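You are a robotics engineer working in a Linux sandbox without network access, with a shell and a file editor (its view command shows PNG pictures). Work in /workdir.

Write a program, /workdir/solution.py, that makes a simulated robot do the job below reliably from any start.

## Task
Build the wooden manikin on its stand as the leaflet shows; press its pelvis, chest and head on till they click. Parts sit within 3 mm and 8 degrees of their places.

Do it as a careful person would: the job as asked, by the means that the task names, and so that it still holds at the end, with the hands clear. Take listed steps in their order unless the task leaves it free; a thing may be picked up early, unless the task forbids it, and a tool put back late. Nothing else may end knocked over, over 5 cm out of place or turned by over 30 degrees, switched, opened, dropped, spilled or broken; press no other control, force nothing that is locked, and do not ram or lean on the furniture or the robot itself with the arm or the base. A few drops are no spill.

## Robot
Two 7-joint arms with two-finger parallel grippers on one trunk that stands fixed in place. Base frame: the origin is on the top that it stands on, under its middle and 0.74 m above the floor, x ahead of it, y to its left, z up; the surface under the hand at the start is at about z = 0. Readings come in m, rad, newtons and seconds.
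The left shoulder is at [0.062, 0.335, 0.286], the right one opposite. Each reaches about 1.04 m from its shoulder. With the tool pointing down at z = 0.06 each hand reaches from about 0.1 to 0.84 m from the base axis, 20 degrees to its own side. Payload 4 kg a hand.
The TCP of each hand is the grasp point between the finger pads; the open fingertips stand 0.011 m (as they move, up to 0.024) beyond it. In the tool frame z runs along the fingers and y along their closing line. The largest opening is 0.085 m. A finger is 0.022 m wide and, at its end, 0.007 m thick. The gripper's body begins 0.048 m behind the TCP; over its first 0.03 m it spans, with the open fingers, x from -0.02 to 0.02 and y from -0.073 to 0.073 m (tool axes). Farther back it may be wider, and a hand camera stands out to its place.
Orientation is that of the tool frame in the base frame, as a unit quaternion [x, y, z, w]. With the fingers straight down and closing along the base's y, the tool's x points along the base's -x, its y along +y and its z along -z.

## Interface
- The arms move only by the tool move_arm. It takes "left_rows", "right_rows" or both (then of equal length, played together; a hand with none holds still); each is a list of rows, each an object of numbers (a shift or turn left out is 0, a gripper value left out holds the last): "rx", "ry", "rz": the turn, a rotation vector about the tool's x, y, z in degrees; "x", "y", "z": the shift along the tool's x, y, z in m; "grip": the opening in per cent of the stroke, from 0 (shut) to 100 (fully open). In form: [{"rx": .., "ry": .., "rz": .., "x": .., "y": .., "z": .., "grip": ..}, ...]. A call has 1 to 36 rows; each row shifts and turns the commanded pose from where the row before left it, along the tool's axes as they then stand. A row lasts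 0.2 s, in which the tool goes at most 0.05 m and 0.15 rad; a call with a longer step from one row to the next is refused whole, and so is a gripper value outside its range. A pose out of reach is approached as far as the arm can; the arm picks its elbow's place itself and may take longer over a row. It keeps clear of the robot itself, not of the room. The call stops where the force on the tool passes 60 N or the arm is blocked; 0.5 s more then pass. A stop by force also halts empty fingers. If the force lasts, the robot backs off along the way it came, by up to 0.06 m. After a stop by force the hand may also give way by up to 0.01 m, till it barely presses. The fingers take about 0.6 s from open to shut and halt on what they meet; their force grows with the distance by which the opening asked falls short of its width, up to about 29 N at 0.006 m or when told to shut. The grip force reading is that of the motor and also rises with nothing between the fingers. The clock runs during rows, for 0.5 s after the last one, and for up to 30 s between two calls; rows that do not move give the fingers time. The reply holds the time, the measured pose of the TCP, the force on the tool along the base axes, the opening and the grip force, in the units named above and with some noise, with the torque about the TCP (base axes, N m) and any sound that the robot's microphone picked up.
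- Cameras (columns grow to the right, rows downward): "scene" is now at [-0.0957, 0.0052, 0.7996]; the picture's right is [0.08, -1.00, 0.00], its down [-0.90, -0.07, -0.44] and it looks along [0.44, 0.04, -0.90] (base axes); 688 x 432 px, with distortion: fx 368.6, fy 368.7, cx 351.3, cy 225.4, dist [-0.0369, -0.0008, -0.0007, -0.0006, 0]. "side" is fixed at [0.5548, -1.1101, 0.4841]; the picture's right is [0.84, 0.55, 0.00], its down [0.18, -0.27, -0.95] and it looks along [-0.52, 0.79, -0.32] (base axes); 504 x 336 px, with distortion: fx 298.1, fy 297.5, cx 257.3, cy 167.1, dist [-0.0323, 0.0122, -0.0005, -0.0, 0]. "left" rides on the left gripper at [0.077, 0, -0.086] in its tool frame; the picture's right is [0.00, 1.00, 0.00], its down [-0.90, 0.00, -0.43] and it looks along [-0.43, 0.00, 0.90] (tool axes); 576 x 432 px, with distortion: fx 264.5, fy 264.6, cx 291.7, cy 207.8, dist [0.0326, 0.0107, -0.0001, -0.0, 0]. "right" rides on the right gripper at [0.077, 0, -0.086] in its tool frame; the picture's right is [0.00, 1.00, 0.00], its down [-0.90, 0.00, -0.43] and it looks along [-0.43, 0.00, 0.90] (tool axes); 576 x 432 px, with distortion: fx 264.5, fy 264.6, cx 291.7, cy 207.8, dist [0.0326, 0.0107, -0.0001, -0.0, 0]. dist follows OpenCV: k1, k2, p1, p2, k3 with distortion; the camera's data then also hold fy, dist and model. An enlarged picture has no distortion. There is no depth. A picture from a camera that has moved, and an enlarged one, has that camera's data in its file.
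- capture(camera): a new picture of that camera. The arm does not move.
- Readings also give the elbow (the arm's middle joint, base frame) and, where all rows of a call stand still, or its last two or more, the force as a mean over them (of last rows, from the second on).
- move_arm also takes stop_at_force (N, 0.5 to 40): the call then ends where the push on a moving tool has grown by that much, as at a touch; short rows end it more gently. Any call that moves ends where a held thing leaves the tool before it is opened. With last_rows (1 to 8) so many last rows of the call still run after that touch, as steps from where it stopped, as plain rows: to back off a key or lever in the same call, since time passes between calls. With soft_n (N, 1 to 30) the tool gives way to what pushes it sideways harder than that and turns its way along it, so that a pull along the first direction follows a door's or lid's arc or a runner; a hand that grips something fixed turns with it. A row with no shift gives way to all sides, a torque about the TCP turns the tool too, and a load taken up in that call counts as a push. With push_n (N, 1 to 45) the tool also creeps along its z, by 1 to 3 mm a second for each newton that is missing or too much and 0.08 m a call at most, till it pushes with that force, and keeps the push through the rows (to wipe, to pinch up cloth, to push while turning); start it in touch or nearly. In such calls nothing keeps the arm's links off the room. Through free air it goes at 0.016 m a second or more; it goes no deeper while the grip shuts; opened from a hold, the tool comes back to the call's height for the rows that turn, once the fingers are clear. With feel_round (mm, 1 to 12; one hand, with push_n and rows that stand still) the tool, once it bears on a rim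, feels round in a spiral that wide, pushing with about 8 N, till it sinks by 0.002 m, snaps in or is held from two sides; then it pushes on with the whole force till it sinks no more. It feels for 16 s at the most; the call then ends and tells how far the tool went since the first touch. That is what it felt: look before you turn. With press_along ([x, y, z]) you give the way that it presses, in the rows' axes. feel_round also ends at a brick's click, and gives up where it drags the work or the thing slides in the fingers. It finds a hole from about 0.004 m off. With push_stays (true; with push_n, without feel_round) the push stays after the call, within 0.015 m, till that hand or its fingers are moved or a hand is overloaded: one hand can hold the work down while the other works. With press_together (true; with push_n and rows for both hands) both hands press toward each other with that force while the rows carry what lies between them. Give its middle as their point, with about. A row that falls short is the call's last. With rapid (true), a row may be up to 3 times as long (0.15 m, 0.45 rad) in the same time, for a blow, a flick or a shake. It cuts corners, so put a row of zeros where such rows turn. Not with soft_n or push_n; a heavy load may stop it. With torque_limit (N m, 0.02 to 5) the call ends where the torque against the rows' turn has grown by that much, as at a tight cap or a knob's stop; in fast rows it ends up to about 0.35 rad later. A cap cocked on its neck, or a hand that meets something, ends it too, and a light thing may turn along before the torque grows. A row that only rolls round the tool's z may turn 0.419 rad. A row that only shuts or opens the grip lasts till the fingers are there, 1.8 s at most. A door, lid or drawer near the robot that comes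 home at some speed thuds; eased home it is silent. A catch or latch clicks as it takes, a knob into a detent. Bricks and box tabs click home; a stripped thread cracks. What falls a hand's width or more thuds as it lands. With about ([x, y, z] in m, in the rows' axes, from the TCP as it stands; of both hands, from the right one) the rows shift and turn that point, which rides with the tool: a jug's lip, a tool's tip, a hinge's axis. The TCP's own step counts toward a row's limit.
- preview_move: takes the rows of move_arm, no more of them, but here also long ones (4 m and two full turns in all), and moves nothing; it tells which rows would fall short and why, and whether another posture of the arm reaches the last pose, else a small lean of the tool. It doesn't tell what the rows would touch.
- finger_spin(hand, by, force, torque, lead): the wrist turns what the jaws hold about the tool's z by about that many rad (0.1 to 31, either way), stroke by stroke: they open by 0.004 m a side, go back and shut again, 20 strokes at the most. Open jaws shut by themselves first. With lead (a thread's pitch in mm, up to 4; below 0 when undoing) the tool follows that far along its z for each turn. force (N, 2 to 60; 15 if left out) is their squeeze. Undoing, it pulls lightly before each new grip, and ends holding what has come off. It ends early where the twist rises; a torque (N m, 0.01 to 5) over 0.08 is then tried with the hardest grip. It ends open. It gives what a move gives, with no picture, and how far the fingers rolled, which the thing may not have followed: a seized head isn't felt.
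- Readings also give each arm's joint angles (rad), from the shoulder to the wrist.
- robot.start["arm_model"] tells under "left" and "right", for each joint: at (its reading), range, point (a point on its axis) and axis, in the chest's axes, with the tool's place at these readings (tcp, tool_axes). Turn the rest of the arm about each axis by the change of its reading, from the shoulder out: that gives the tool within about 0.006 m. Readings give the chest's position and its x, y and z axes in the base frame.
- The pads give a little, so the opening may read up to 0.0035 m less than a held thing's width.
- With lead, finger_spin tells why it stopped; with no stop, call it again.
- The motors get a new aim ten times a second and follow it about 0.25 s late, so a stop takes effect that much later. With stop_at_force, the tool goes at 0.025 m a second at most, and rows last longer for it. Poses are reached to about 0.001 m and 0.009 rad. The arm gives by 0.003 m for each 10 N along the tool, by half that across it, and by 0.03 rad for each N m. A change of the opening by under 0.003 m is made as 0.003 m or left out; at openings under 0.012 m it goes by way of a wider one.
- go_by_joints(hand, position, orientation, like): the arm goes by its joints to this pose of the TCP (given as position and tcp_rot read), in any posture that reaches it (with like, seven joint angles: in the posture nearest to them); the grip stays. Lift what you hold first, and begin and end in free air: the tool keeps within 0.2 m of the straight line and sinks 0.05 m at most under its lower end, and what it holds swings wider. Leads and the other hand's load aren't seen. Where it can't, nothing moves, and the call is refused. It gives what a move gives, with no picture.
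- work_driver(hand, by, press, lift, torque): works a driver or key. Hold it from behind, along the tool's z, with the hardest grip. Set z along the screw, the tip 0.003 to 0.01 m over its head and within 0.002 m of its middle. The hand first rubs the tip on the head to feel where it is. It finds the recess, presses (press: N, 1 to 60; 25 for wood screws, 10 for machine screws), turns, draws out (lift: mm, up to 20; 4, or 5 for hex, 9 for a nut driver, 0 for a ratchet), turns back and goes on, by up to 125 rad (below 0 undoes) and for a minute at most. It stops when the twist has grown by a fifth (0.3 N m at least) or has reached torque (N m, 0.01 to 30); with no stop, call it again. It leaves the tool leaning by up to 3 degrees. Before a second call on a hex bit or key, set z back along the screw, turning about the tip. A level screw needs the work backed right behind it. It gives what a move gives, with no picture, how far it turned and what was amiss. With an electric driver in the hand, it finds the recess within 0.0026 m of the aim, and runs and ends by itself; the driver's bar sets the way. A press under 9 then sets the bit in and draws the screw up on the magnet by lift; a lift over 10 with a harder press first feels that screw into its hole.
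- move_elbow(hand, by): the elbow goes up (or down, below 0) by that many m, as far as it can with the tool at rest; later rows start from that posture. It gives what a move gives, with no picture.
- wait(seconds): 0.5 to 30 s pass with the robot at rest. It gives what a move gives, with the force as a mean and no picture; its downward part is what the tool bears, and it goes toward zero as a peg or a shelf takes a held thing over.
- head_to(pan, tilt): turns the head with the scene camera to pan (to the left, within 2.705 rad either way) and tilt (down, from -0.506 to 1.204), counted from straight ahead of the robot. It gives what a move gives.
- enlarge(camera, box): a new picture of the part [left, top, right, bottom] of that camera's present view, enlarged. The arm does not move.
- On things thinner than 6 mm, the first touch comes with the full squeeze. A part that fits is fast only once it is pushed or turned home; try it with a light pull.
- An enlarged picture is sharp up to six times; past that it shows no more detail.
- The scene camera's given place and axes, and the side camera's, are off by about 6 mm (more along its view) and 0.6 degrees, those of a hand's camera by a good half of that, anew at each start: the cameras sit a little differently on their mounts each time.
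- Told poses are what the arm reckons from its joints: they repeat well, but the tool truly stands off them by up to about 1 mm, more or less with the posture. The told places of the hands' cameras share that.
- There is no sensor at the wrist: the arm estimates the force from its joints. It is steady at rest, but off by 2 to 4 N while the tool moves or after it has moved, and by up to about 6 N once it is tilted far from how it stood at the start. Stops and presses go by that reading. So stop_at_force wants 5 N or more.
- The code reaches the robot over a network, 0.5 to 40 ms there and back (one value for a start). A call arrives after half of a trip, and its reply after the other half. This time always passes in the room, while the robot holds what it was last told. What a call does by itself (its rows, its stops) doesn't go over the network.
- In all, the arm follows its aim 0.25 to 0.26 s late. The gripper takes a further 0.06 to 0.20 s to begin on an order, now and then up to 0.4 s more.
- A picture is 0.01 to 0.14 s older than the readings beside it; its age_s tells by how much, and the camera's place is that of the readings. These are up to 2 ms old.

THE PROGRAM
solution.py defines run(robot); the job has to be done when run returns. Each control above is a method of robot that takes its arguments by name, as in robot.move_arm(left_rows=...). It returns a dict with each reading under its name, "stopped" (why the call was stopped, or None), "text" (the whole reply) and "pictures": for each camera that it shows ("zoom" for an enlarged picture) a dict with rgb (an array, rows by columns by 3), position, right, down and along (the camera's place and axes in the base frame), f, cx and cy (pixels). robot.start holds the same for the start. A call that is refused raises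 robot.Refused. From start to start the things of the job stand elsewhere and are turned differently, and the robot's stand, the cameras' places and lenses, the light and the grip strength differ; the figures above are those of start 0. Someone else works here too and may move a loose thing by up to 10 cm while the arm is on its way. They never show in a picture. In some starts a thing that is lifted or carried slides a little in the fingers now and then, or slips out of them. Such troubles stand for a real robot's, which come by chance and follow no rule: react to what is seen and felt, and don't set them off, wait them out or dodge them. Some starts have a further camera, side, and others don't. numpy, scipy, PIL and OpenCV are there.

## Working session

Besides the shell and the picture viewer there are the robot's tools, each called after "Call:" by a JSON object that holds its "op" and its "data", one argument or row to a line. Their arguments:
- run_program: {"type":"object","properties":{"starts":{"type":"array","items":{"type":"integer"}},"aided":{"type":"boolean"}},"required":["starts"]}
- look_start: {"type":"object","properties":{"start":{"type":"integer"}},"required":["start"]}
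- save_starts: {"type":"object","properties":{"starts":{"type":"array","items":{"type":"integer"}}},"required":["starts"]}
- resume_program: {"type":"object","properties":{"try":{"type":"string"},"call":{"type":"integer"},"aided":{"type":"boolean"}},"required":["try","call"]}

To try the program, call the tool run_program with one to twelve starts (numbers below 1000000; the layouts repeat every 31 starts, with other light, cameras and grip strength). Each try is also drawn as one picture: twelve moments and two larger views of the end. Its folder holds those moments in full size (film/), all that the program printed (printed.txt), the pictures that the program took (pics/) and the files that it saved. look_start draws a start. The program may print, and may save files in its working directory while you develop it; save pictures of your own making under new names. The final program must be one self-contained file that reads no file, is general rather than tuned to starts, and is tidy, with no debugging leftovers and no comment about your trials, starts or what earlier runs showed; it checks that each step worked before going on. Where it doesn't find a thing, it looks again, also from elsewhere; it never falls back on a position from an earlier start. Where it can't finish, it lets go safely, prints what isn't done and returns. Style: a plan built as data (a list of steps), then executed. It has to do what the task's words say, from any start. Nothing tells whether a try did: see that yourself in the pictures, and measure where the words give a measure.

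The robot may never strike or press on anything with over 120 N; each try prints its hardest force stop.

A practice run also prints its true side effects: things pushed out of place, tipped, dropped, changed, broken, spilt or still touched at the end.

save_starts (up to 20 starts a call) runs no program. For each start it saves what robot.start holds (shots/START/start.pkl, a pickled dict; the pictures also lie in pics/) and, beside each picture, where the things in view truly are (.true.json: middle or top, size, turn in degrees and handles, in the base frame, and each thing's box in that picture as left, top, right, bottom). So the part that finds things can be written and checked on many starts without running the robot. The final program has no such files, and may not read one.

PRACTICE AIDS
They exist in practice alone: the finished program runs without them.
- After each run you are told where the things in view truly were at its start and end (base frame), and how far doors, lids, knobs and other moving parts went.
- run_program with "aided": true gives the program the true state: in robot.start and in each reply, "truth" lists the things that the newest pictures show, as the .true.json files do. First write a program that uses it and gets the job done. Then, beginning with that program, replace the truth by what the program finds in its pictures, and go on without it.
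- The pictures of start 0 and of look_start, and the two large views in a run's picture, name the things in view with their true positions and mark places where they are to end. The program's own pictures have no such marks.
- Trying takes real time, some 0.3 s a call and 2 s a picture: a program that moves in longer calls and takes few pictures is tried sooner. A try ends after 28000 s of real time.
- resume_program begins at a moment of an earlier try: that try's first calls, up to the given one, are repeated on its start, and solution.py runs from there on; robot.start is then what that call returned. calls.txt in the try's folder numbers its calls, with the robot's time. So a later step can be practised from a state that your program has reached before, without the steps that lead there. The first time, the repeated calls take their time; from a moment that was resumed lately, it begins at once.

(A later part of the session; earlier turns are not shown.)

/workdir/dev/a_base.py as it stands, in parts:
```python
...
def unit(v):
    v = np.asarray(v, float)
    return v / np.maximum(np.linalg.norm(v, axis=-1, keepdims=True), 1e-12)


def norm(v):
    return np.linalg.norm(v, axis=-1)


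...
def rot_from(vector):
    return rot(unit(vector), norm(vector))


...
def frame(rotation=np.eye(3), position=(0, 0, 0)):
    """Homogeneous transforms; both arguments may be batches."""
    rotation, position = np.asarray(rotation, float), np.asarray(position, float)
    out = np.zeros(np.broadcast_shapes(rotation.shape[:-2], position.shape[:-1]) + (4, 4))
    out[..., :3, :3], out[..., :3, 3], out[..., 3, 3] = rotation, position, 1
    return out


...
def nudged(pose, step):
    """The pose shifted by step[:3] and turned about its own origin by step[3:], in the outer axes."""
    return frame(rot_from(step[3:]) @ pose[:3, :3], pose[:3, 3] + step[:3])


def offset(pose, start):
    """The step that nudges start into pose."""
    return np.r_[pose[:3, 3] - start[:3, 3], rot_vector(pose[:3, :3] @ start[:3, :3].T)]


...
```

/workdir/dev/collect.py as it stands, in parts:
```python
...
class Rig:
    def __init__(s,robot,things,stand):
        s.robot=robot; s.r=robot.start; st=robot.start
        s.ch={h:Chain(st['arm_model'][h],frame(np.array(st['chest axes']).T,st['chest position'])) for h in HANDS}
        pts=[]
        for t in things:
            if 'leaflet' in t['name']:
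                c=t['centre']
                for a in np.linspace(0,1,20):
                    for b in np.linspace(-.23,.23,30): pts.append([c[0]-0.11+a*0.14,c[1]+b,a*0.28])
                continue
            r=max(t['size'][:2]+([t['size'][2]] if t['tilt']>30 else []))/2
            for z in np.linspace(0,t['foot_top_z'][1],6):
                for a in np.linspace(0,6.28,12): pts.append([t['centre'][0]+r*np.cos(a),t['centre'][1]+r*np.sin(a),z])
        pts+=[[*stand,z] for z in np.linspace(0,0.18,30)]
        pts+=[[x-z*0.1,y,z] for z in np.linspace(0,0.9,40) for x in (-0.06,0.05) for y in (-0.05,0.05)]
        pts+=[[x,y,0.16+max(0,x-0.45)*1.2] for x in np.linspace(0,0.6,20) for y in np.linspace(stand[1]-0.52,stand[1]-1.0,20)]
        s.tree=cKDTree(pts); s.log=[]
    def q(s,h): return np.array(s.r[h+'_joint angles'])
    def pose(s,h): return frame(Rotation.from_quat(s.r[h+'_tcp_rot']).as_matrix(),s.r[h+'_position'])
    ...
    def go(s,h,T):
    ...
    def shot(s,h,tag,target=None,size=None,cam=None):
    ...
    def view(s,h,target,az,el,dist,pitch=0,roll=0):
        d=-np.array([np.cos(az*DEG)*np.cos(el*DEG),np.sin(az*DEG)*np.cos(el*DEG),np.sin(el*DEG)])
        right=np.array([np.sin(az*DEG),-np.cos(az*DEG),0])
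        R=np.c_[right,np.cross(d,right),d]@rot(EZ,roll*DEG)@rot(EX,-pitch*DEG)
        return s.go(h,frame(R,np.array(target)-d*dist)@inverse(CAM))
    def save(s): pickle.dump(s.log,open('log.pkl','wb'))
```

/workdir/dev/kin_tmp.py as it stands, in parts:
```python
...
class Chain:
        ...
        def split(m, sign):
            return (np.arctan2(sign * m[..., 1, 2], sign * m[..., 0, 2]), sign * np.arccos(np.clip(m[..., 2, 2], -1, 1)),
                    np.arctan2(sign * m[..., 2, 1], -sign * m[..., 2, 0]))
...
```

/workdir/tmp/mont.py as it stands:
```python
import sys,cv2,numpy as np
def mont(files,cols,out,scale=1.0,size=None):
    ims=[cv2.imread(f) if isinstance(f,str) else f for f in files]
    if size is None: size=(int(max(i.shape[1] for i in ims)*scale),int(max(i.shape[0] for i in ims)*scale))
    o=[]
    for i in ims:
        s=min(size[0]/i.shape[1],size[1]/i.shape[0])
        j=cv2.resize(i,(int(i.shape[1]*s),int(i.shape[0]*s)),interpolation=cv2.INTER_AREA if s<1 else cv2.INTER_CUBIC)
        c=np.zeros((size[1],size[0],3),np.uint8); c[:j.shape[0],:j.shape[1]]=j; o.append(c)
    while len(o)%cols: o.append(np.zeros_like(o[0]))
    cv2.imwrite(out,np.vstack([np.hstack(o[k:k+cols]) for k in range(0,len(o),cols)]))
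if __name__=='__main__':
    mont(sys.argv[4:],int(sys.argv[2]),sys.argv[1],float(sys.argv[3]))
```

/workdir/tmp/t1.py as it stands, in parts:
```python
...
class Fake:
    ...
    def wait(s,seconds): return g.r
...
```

View /workdir/tmp/m.png

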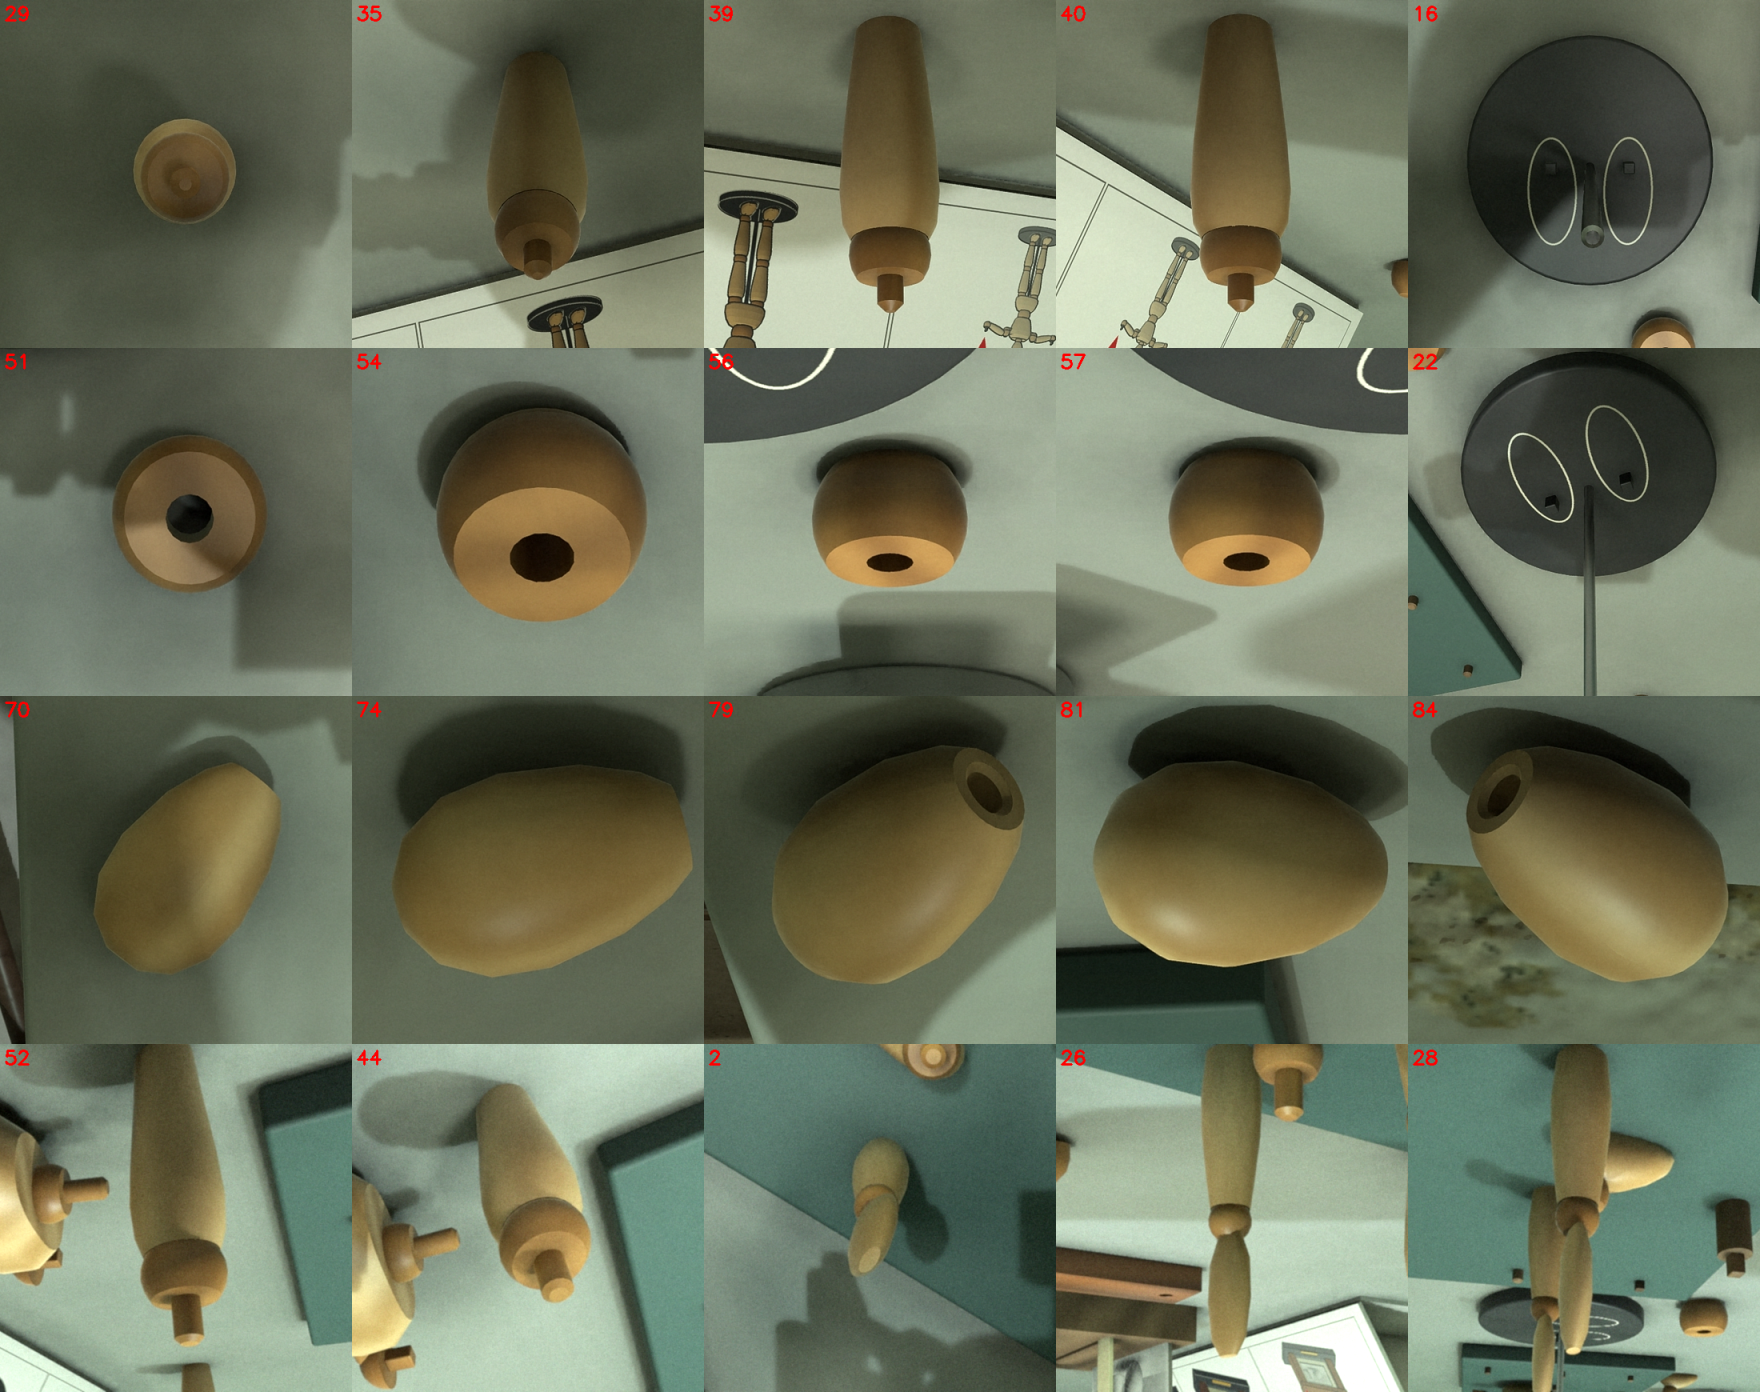

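```bash
cd /workdir; cat > tmp/ba.py <<'E'
import sys,pickle,time
sys.path.insert(0,'/workdir/dev')
from a_base import *
np.set_printoptions(precision=3,suppress=True,linewidth=200)
CAM=frame(Rotation.from_matrix(np.array([[0,1,0],[-0.9028,0,-0.43],[-0.43,0,0.9028]]).T).as_matrix(),[0.0766,0,-0.0856])
L=pickle.load(open('runs/004_start0/log.pkl','rb'))
def told(p): return frame(Rotation.from_matrix(np.c_[p['right'],p['down'],p['along']]).as_matrix(),p['position'])
def tool(e): h=e['hand']; return frame(Rotation.from_quat(e['r'][h+'_tcp_rot']).as_matrix(),e['r'][h+'_position'])
for run in ('004','005'):
    LL=pickle.load(open(f'runs/{run}_start0/log.pkl','rb'))
    LL=[e for e in LL if e['hand']==LL[3]['hand']]
    C=np.array([told(e['pic']) for e in LL]);T=np.array([tool(e) for e in LL])
    # cam = Rw*T*X + w
    def res(x):
        P=frame(rot_from(x[9:12])@(T@nudged(CAM,x[:6]))[:,:3,:3],(T@nudged(CAM,x[:6]))[:,:3,3]+x[6:9])
        return np.array([offset(a,b) for a,b in zip(C,P)]).ravel()
    s=least_squares(res,np.zeros(12)+1e-6); print(run,s.x*1000,s.fun.reshape(-1,6).std(0)*1000)
E
python3 tmp/ba.py
```

```text
004 [ 0.272  0.    -0.428  0.077 -0.205  0.245  1.369  0.488 -0.319  0.446  0.535 -0.366] [0.137 0.17  0.144 0.72  0.723 0.899]
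005 [ 0.214 -0.01  -0.578 -0.121 -0.389 -0.088 -0.814  0.295 -0.543  0.686  0.641 -0.705] [0.149 0.142 0.171 0.773 0.626 0.862]
```

```bash
cd /workdir; cat > tmp/ba2.py <<'E'
import sys,pickle,time
sys.path.insert(0,'/workdir/dev')
from a_base import *
np.set_printoptions(precision=3,suppress=True,linewidth=200)
def told(p): return frame(Rotation.from_matrix(np.c_[p['right'],p['down'],p['along']]).as_matrix(),p['position'])
L=pickle.load(open('runs/004_start0/log.pkl','rb'))
V=[e['pic'] for e in L if e['tag'] in sys.argv[1].split(',')]
sift=cv2.SIFT_create(1500,contrastThreshold=0.02,enable_precise_upscale=True)
F=[]
for p in V:
    k,d=sift.detectAndCompute(cv2.cvtColor(p['rgb'],cv2.COLOR_RGB2GRAY),None)
    u=np.array([a.pt for a in k])
    K=np.array([[p['f'],0,p['cx']],[0,p.get('fy',p['f']),p['cy']],[0,0,1]])
    x=cv2.undistortPoints(u[:,None],K,p.get('dist',np.zeros(5)))[:,0]
    F.append((unit(np.c_[x,np.ones(len(x))]),d)); 
C=np.array([told(p) for p in V]); bf=cv2.BFMatcher()
I=[];J=[];A=[];B=[]
for i in range(len(V)):
    for j in range(i):
        if norm(C[i,:3,3]-C[j,:3,3])<0.02: continue
        m=np.array([(a.queryIdx,a.trainIdx) for a,b in bf.knnMatch(F[i][1],F[j][1],k=2) if a.distance<0.75*b.distance]).reshape(-1,2)
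        I+=[i]*len(m);J+=[j]*len(m);A+=list(F[i][0][m[:,0]]);B+=list(F[j][0][m[:,1]])
I,J,A,B=map(np.array,(I,J,A,B))
def meet(C,k=slice(None)):
    a=(C[I[k],:3,:3]@A[k][...,None])[...,0];b=(C[J[k],:3,:3]@B[k][...,None])[...,0];d=C[J[k],:3,3]-C[I[k],:3,3]
    n=np.cross(a,b);nn=norm(n)**2
    s=np.sum(np.cross(d,b)*n,1)/nn;t=np.sum(np.cross(d,a)*n,1)/nn
    return np.sum(d*unit(n),1),C[I[k],:3,3]+s[:,None]*a,np.minimum(s,t)
g,P,s=meet(C); k=(abs(g)<0.012)&(s>0.12)&(s<0.7); print(len(g),k.sum())
r=least_squares(lambda x:meet(C@nudged(np.eye(4),x),k)[0]*1000,np.zeros(6)+1e-6,loss='cauchy',f_scale=0.5); print(r.x*1000,np.median(abs(r.fun)))
X=r.x
C1=C@nudged(np.eye(4),X)
g,P,s=meet(C1); k&=abs(g)<0.002
def res(x):
    D=np.array([nudged(c,y) for c,y in zip(C@nudged(np.eye(4),x[:6]),x[6:].reshape(-1,6))])
    return np.r_[meet(D,k)[0]*1000,x[6:]*1000*np.tile([1,1,1,.7,.7,.7],len(V))*0.6]
r=least_squares(res,np.r_[X,np.zeros(6*len(V))+1e-7],loss='cauchy',f_scale=0.5); print(r.x[:6]*1000,np.median(abs(r.fun)));print(r.x[6:].reshape(-1,6)*1000)
P=P[k]; h=P[P[:,2]>0.02]
print(len(P),len(h),np.percentile(h,[0,1,50,99,100],axis=0))
E
python3 tmp/ba2.py calz; python3 tmp/ba2.py cal
```

```text
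1396 1040
[  0.801   1.63   -6.206  -2.307 -10.2     8.918] 0.18734915698115015
[-0.57   1.548 -0.708 -1.084 -5.546  4.039] 0.08986732381698753
[[ 0.137 -0.147 -0.549 -0.269  0.194 -0.094]
 [ 0.151  0.054  0.579 -0.039 -0.065  0.237]
 [ 0.379  0.09   0.086 -0.104 -0.308  0.253]
 [ 0.124 -0.062 -0.319  0.208 -0.118 -0.043]
 [-0.093 -0.346  0.42   0.036  0.1   -0.196]
 [-0.155  0.317 -0.321  0.007 -0.013 -0.012]
 [-0.148 -0.022 -0.327  0.054 -0.074 -0.15 ]
 [-0.409  0.103  0.947  0.131 -0.002  0.063]]
981 903 [[ 0.423 -0.103  0.02 ]
 [ 0.437 -0.091  0.02 ]
 [ 0.541  0.009  0.073]
 [ 0.586  0.162  0.151]
 [ 0.592  0.17   0.261]]
3604 1971
[-0.331  1.587 -4.951 -2.335 -5.474  4.151] 0.2882106331226486
[  0.065  15.848 229.053  -1.386  -5.694   3.6  ] 0.0019676600189357622
[[-31.75   -0.022 -42.762  -0.      0.      0.001]
 [ -3.51    2.04   -0.056   0.001   0.001   0.001]
 [  7.638   4.019  -0.111   0.      0.      0.001]
 [  0.039  -0.382 -45.757  -0.001  -0.001  -0.001]
 [-14.006 -25.499   3.079   0.001  -0.     -0.001]
 [  0.102  16.123 -45.057   0.     -0.001   0.   ]
 [  0.069   0.037 -45.914  -0.     -0.     -0.   ]
 [ -0.039  -0.181  41.483  -0.      0.     -0.001]]
1810 1701 [[ 0.141 -0.461  0.02 ]
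 [ 0.373 -0.222  0.024]
 [ 0.594  0.038  0.165]
 [ 0.647  0.237  0.257]
 [ 0.657  0.399  0.326]]
```

```bash
cd /workdir; python3 - <<'E'
s=open('dev/collect.py').read()
s=s.replace("        s.tree=cKDTree(pts)","        pts+=[[0.70,y,z] for y in np.linspace(-1,1.2,100) for z in np.linspace(0,1,45)]\n        s.tree=cKDTree(pts)")
open('dev/collect.py','w').write(s)
E
cat > solution.py <<'E'
import sys,json
sys.path.insert(0,'/workdir/dev')
from collect import *
def run(robot):
    things=json.load(open('/workdir/shots/0/pics/000_scene.true.json'))['things'][:15]
    g=Rig(robot,things,[0.25,0.04])
    park={'left':frame(rot(EZ,0.6)@rot(EY,np.pi),[0.3,0.65,0.35]),'right':frame(rot(EZ,-0.6)@rot(EY,np.pi),[0.35,-0.6,0.38])}
    rng=np.random.default_rng(1)
    def box(h,tag,b):
        p=robot.enlarge(camera=h,box=b)['pictures']['zoom']
        g.log.append(dict(tag=tag,hand=h,pic=p,r={k:v for k,v in g.r.items() if k not in('pictures','text')}))
    for h,o in (('left','right'),('right','left')):
        g.go(o,park[o])
        n=0
        while n<14:
            az=rng.uniform(110,250); el=rng.uniform(40,75); roll=rng.choice([0,0,60,-60,120,-120])
            T0=None
            if not g.view(h,[0.52,0.04,0.05]+rng.uniform(-1,1,3)*[0.03,0.08,0],az,el,rng.uniform(0.24,0.4),rng.uniform(5,20),roll): continue
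            g.shot(h,'calz',[0.53,0.04,0.06],0.2); n+=1
            T=g.pose(h)
            for i in range(10):
                if g.go(h,nudged(T,np.r_[unit(rng.normal(size=3))*0.1,0,0,0])): g.shot(h,'calz',[0.53,0.04,0.06],0.2); break
        g.go(h,frame(rot(EY,np.pi),[0.3,0.0,0.33]))
        for o in (100,70,40,15,100):
            g.r=robot.move_arm(**{h+'_rows':[{'grip':o}]}); g.r=robot.wait(seconds=0.5)
            box(h,'fing',[140,200,440,420])
            w=int(o*1.15)
            box(h,'fingz',[290-w-50,215,290-w+50,305]);box(h,'fingz',[290+w-50,215,290+w+50,305])
    g.save()
E
```

```text
(no output)
```

Call:
{"op": "run_program", "data": {
  "starts": [0],
  "aided": true
}}

```text
start 0: the program ran to its end; ended at 312 s after 231 calls; force stops 0; side effects: none; picture: runs/006_start0/film.png
truly, at the start (base frame, m): manikin foot middle [0.119, 0.218, 0.016], turned -93.0 degrees; manikin shin middle [0.16, 0.354, 0.036], turned 27.0 degrees; manikin thigh middle [0.436, 0.01, 0.036], turned 178.0 degrees; manikin foot middle [0.252, -0.178, 0.03], turned -100.0 degrees; manikin shin middle [0.375, -0.266, 0.036], turned -169.0 degrees; manikin thigh middle [0.138, -0.178, 0.036], turned -170.0 degrees; manikin waist middle [0.163, 0.005, 0.009], turned -112.0 degrees; manikin upper arm middle [0.43, 0.202, 0.008], turned -179.0 degrees; manikin forearm middle [0.27, -0.145, 0.052], turned -93.0 degrees; manikin upper arm middle [0.233, -0.308, 0.008], turned 137.0 degrees; manikin forearm middle [0.267, -0.215, 0.052], turned -93.0 degrees; manikin pelvis middle [0.287, 0.236, 0.027], turned 97.0 degrees; manikin chest middle [0.431, -0.255, 0.017], turned -97.0 degrees; manikin head middle [0.343, 0.394, 0.014], turned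 33.0 degrees; manikin leaflet middle [0.597, 0.043, 0.133], turned -90.0 degrees; ball and cone sketch middle [0.41, -0.63, 0.053], turned -90.0 degrees
truly, at the end (base frame, m): manikin foot middle [0.119, 0.218, 0.016], turned -93.0 degrees; manikin shin middle [0.16, 0.354, 0.036], turned 27.0 degrees; manikin thigh middle [0.436, 0.01, 0.036], turned 178.0 degrees; manikin foot middle [0.252, -0.178, 0.03], turned -100.0 degrees; manikin shin middle [0.375, -0.266, 0.036], turned -169.0 degrees; manikin thigh middle [0.138, -0.178, 0.036], turned -170.0 degrees; manikin waist middle [0.163, 0.005, 0.009], turned -112.0 degrees; manikin upper arm middle [0.43, 0.202, 0.008], turned -179.0 degrees; manikin forearm middle [0.27, -0.145, 0.052], turned -93.0 degrees; manikin upper arm middle [0.233, -0.308, 0.008], turned 137.0 degrees; manikin forearm middle [0.267, -0.215, 0.052], turned -93.0 degrees; manikin pelvis middle [0.287, 0.236, 0.027], turned 97.0 degrees; manikin chest middle [0.431, -0.255, 0.017], turned -97.0 degrees; manikin head middle [0.343, 0.394, 0.014], turned 33.0 degrees; manikin stand middle [0.25, 0.04, 0.086], turned -90.0 degrees; peg board middle [0.272, -0.142, 0.021], turned -93.0 degrees
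 -10 is not a number from 0 to 432
left 107.3 None dq 0.078 [ 0.3 -0.4  0.2  0.2 -2.5 -0.5]
refused -124 is not a number from 0 to 432
left 112.7 None dq 0.021 [-0.7  0.3 -0.2  1.  -1.4 -4.1]
left 116.8 None dq 0.042 [-0.1 -0.2  0.1 -1.3 -1.3 -1.4]
left 119.5 None dq 0.036 [ 0.2  0.4 -0.2 -1.  -1.7 -0.5]
refused -72 is not a number from 0 to 432
left 129.6 None dq 0.018 [-0.1 -0.  -0.3 -0.7 -5.2  3. ]
left 132.0 None dq 0.011 [-0.3  0.3  0.3 -2.   0.3 -0.2]
left 135.8 None dq 0.01 [-0.6 -0.1 -0.1  2.   0.  -0. ]
left 153.4 None dq 0.014 [-0.3  0.2  0.   5.  -2.6  1.1]
no path
right 163.7 None dq 0.051 [ 0.5  0.5  0.4  4.4 -0.4 -5.2]
right 166.9 None dq 0.018 [ 0.1 -0.7 -0.   5.   0.1 -1.6]
right 172.6 None dq 0.038 [ 0.6 -0.2  0.3  4.5  1.   3.8]
right 176.5 None dq 0.021 [-0.1  0.3  0.3 -3.5 -2.6 -4.9]
right 181.4 None dq 0.033 [0.3 0.3 0.  1.3 0.4 5.1]
right 184.4 None dq 0.032 [-0.3 -0.1  0.5  0.6  3.3 -0.4]
right 190.7 None dq 0.092 [ 0.7 -0.3  0.4  0.4 -3.1 -1.6]
right 193.2 None dq 0.074 [ 0.5 -0.3  0.7  6.2 -0.1  2.4]
refused -21 is not a number from 0 to 432
right 198.2 None dq 0.073 [-0.3 -0.4  0.2  0.4  4.3 -1.5]
right 200.7 None dq 0.081 [ 0.8 -0.2 -0.6 -3.5  1.6 -0.9]
right 203.6 None dq 0.043 [-0.2  0.5  0.4 -0.5 -2.6 -4.1]
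right 206.2 None dq 0.04 [-0.1  0.6 -0.1 -0.   0.  -0. ]
right 211.1 None dq 0.087 [ 0.1 -0.1 -0.2  2.4  1.5 -0.8]
right 214.1 None dq 0.035 [ 0.   0.3  0.1  2.7 -1.7 -4.2]
right 219.8 None dq 0.011 [ 0.2 -0.2  0.6 -0.2 -0.6  1.2]
right 223.8 None dq 0.069 [-0.3  0.4  0.6  1.4 -2.3  2. ]
right 229.1 None dq 0.004 [ 0.3  0.2  0.2  3.7 -0.7 -0.3]
right 232.0 None dq 0.006 [ 0.6  0.2 -0.1 -0.8  1.2 -2.2]
refused -65 is not a number from 0 to 432
right 237.8 None dq 0.039 [ 0.1 -0.2  0.1 -0.5 -0.9  0.6]
right 241.8 None dq 0.031 [-0.  -0.2  0.2  1.5 -2.6 -5.4]
right 244.4 None dq 0.013 [-0.2  0.1  0.5  3.9  2.   0.6]
refused -10 is not a number from 0 to 432
right 250.0 None dq 0.026 [ 0.2 -0.2  0.6  1.4 -2.9  2.3]
right 253.2 None dq 0.003 [-0.2  0.4  0.4 -0.   0.  -0. ]
right 258.5 None dq 0.017 [ 0.4  0.2  0.3 -1.9  0.4  0.4]
right 262.5 None dq 0.031 [-0.2  0.   0.5  1.9 -5.1 -0.9]
right 265.7 None dq 0.016 [ 0.   0.4 -0.2 -0.  -0.  -0. ]
right 276.6 None dq 0.009 [ 0.5 -0.4 -0.2  0.7  0.3 -3.4]
right 278.8 None dq 0.041 [ 0.2 -0.2  0.3 -0.   0.   0. ]
right 287.9 None dq 0.069 [-0.4 -0.3 -0.1  0.5 -0.2  0.4]
right 290.4 None dq 0.015 [ 0.5  0.2  0.3 -1.7  2.3  3.3]
right 299.9 None dq 0.023 [ 0.3  0.1  0.2  6.  -2.  -4. ]
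```

```bash
cd /workdir; python3 - <<'E'
import pickle,sys
sys.path.insert(0,'tmp')
from mont import mont
L=pickle.load(open('runs/006_start0/log.pkl','rb'))
F=[e for e in L if e['tag'].startswith('fing')]
print([e['r'][e['hand']+'_finger_gap'] for e in F[::3]])
mont([e['pic']['rgb'][:,:,::-1].copy() for e in F[:12]],3,'tmp/m.png',0.85)
E
sed -i "s/runs\/004_start0/runs\/006_start0/; s/if e\['tag'\] in sys.argv\[1\].split(',')\]/if e['tag']=='calz' and e['hand']==sys.argv[1]]/" tmp/ba2.py; sed -i 's/^r=least_squares(res,np.r_\[X/print(len(V));r=least_squares(res,np.r_[X/; s/print(r.x\[6:\].reshape(-1,6)\*1000)/print(r.x[6:].reshape(-1,6).std(0)*1000)/; s/^def res(x):/k\&=np.random.rand(len(k))<4000\/k.sum()\ndef res(x):/' tmp/ba2.py; python3 tmp/ba2.py left; python3 tmp/ba2.py right
```

```text
[0.0851, 0.0592, 0.0344, 0.0124, 0.0851, 0.0851, 0.0592, 0.0344, 0.0131, 0.0851]
16984 13039
[-0.455  2.879 -7.445  0.337 -6.473  5.465] 0.23880687629460712
24
[-0.747  2.367 -5.906 -0.416 -5.826  5.121] 0.10753968445281759
[0.201 0.205 0.196 0.326 0.273 0.411]
4003 3700 [[ 0.429 -0.16   0.02 ]
 [ 0.506 -0.126  0.021]
 [ 0.543 -0.002  0.079]
 [ 0.594  0.179  0.168]
 [ 0.613  0.204  0.279]]
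43251 31169
[ 1.423  3.413  3.628 -8.03  -2.083 -2.867] 0.26083600767129456
25
[ 1.701  3.255  4.034 -8.439 -3.002 -2.196] 0.10545871437663695
[0.241 0.148 0.146 0.222 0.231 0.299]
4060 3863 [[ 0.43  -0.149  0.02 ]
 [ 0.508 -0.098  0.022]
 [ 0.54  -0.     0.074]
 [ 0.586  0.141  0.154]
 [ 0.596  0.195  0.265]]
```

View /workdir/tmp/m.png

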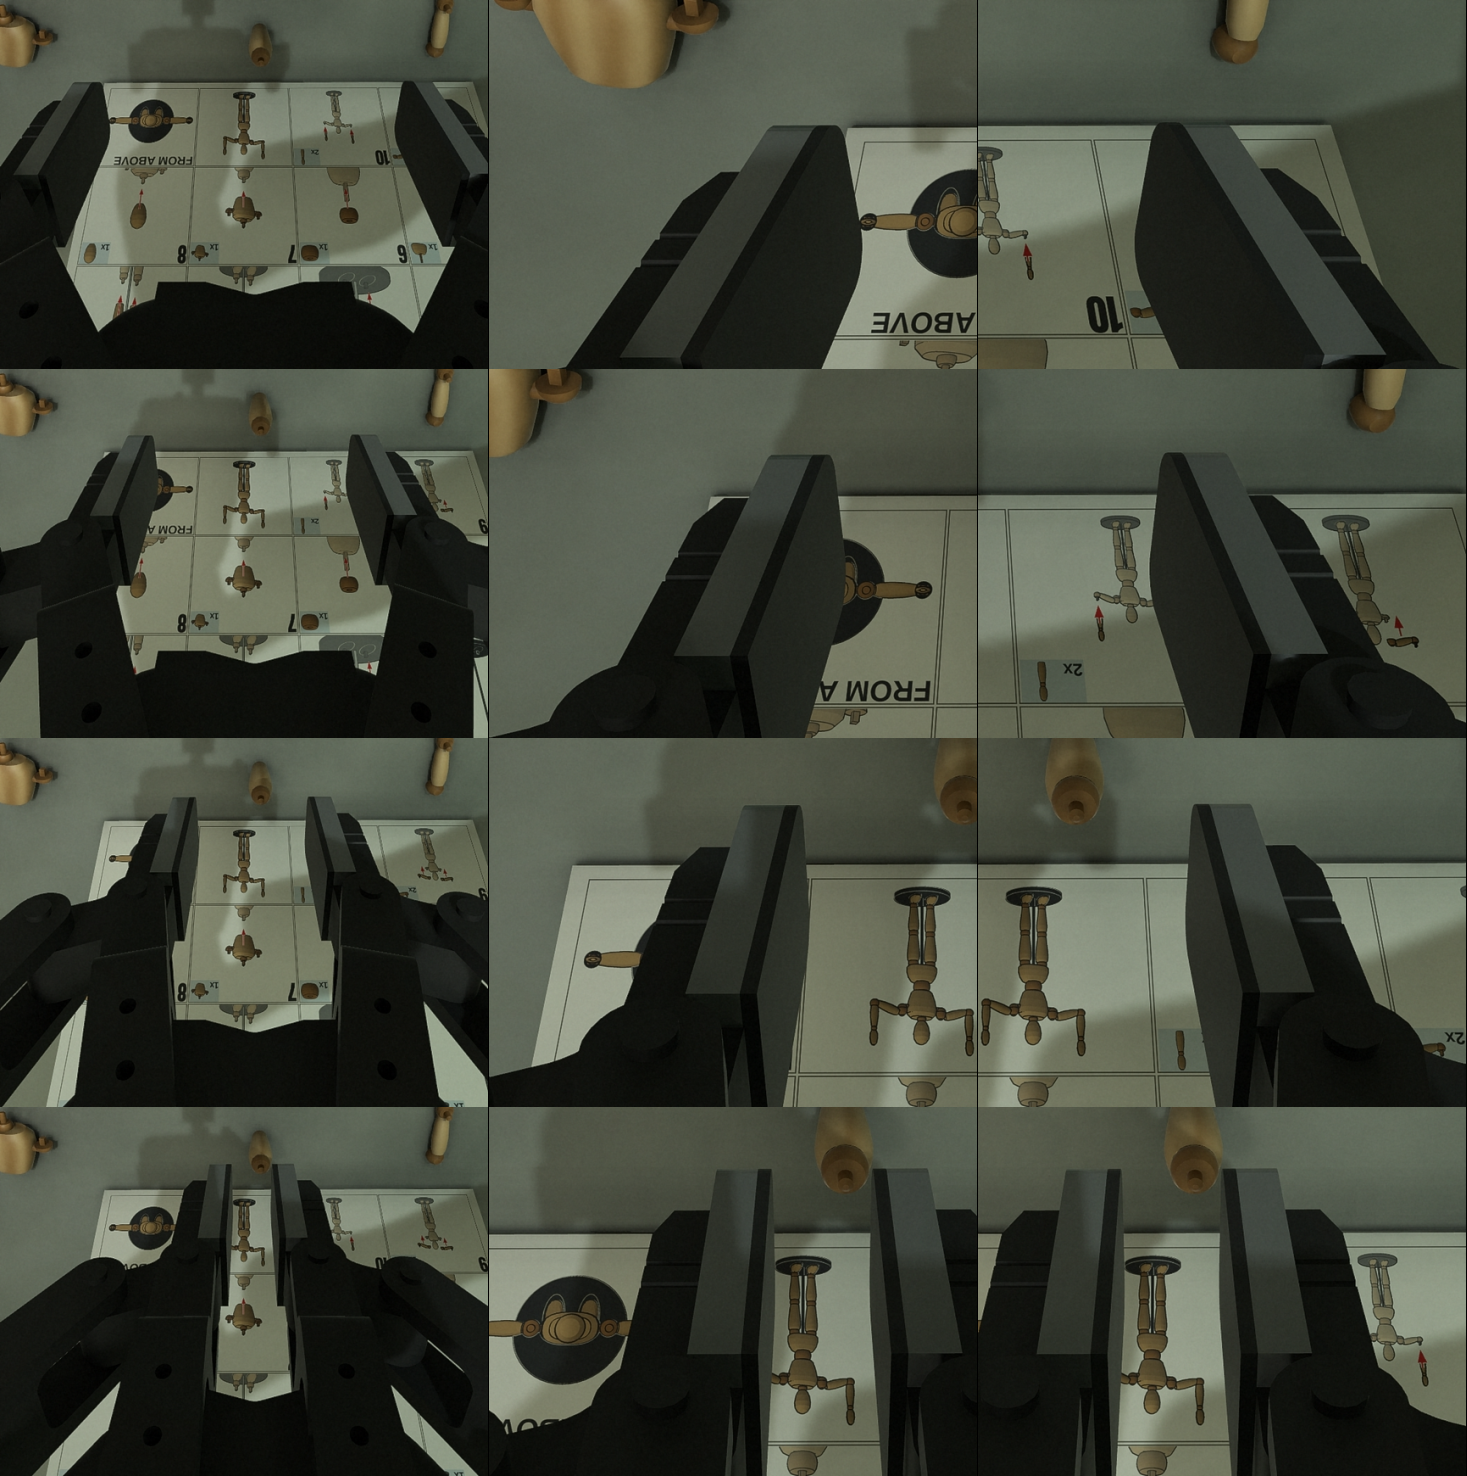

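```bash
cd /workdir; python3 - <<'E'
import pickle,sys,cv2,numpy as np
sys.path.insert(0,'tmp')
from mont import mont
ims=[]
for s in (3,4,7,8,10,13,14,15):
    st=pickle.load(open(f'shots/{s}/start.pkl','rb'))
    rgb=st['pictures']['left']['rgb'][:290]
    f=cv2.GaussianBlur(rgb.astype(np.float32),(0,0),0.8)+6
    a=np.log(f[...,0]/f[...,2]); b=np.log(f[...,0]/f[...,1])
    m=f[...,1]>50
    a0,b0=np.median(a[m]),np.median(b[m]); print(s,a0,b0,np.median(rgb[m],0))
    g=lambda x:cv2.applyColorMap(np.clip(x*255,0,255).astype(np.uint8),cv2.COLORMAP_TURBO)
    ims+=[rgb[:,:,::-1].copy(),g((a-a0+0.2)/1.0),g((b-b0+0.1)/0.5)]
mont(ims,6,'tmp/m.png',0.58)
for n in ('000_scene','002_zoom'): 
    im=cv2.imread(f'runs/002_start0/pics/{n}.png'); print(im[150:153,300:303].mean((0,1)) if n[2]=='0' else im[405:410,150:160].mean((0,1)))
E
```

```text
3 0.063328385 -0.08521709 [186. 204. 171.]
4 0.049985018 -0.142912 [82. 96. 77.]
7 0.1264629 -0.034665406 [118. 125. 104.]
8 0.03315854 -0.14383893 [107. 121.  97.]
10 0.0016064848 -0.13668369 [107. 123. 101.]
13 -0.003416706 -0.13472529 [ 90. 105.  89.]
14 0.17088273 0.0029465018 [103. 104.  85.]
15 0.16096973 -0.042655483 [125. 134. 108.]
[64.55555556 75.44444444 64.88888889]
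[59.46 69.9  60.32]
```

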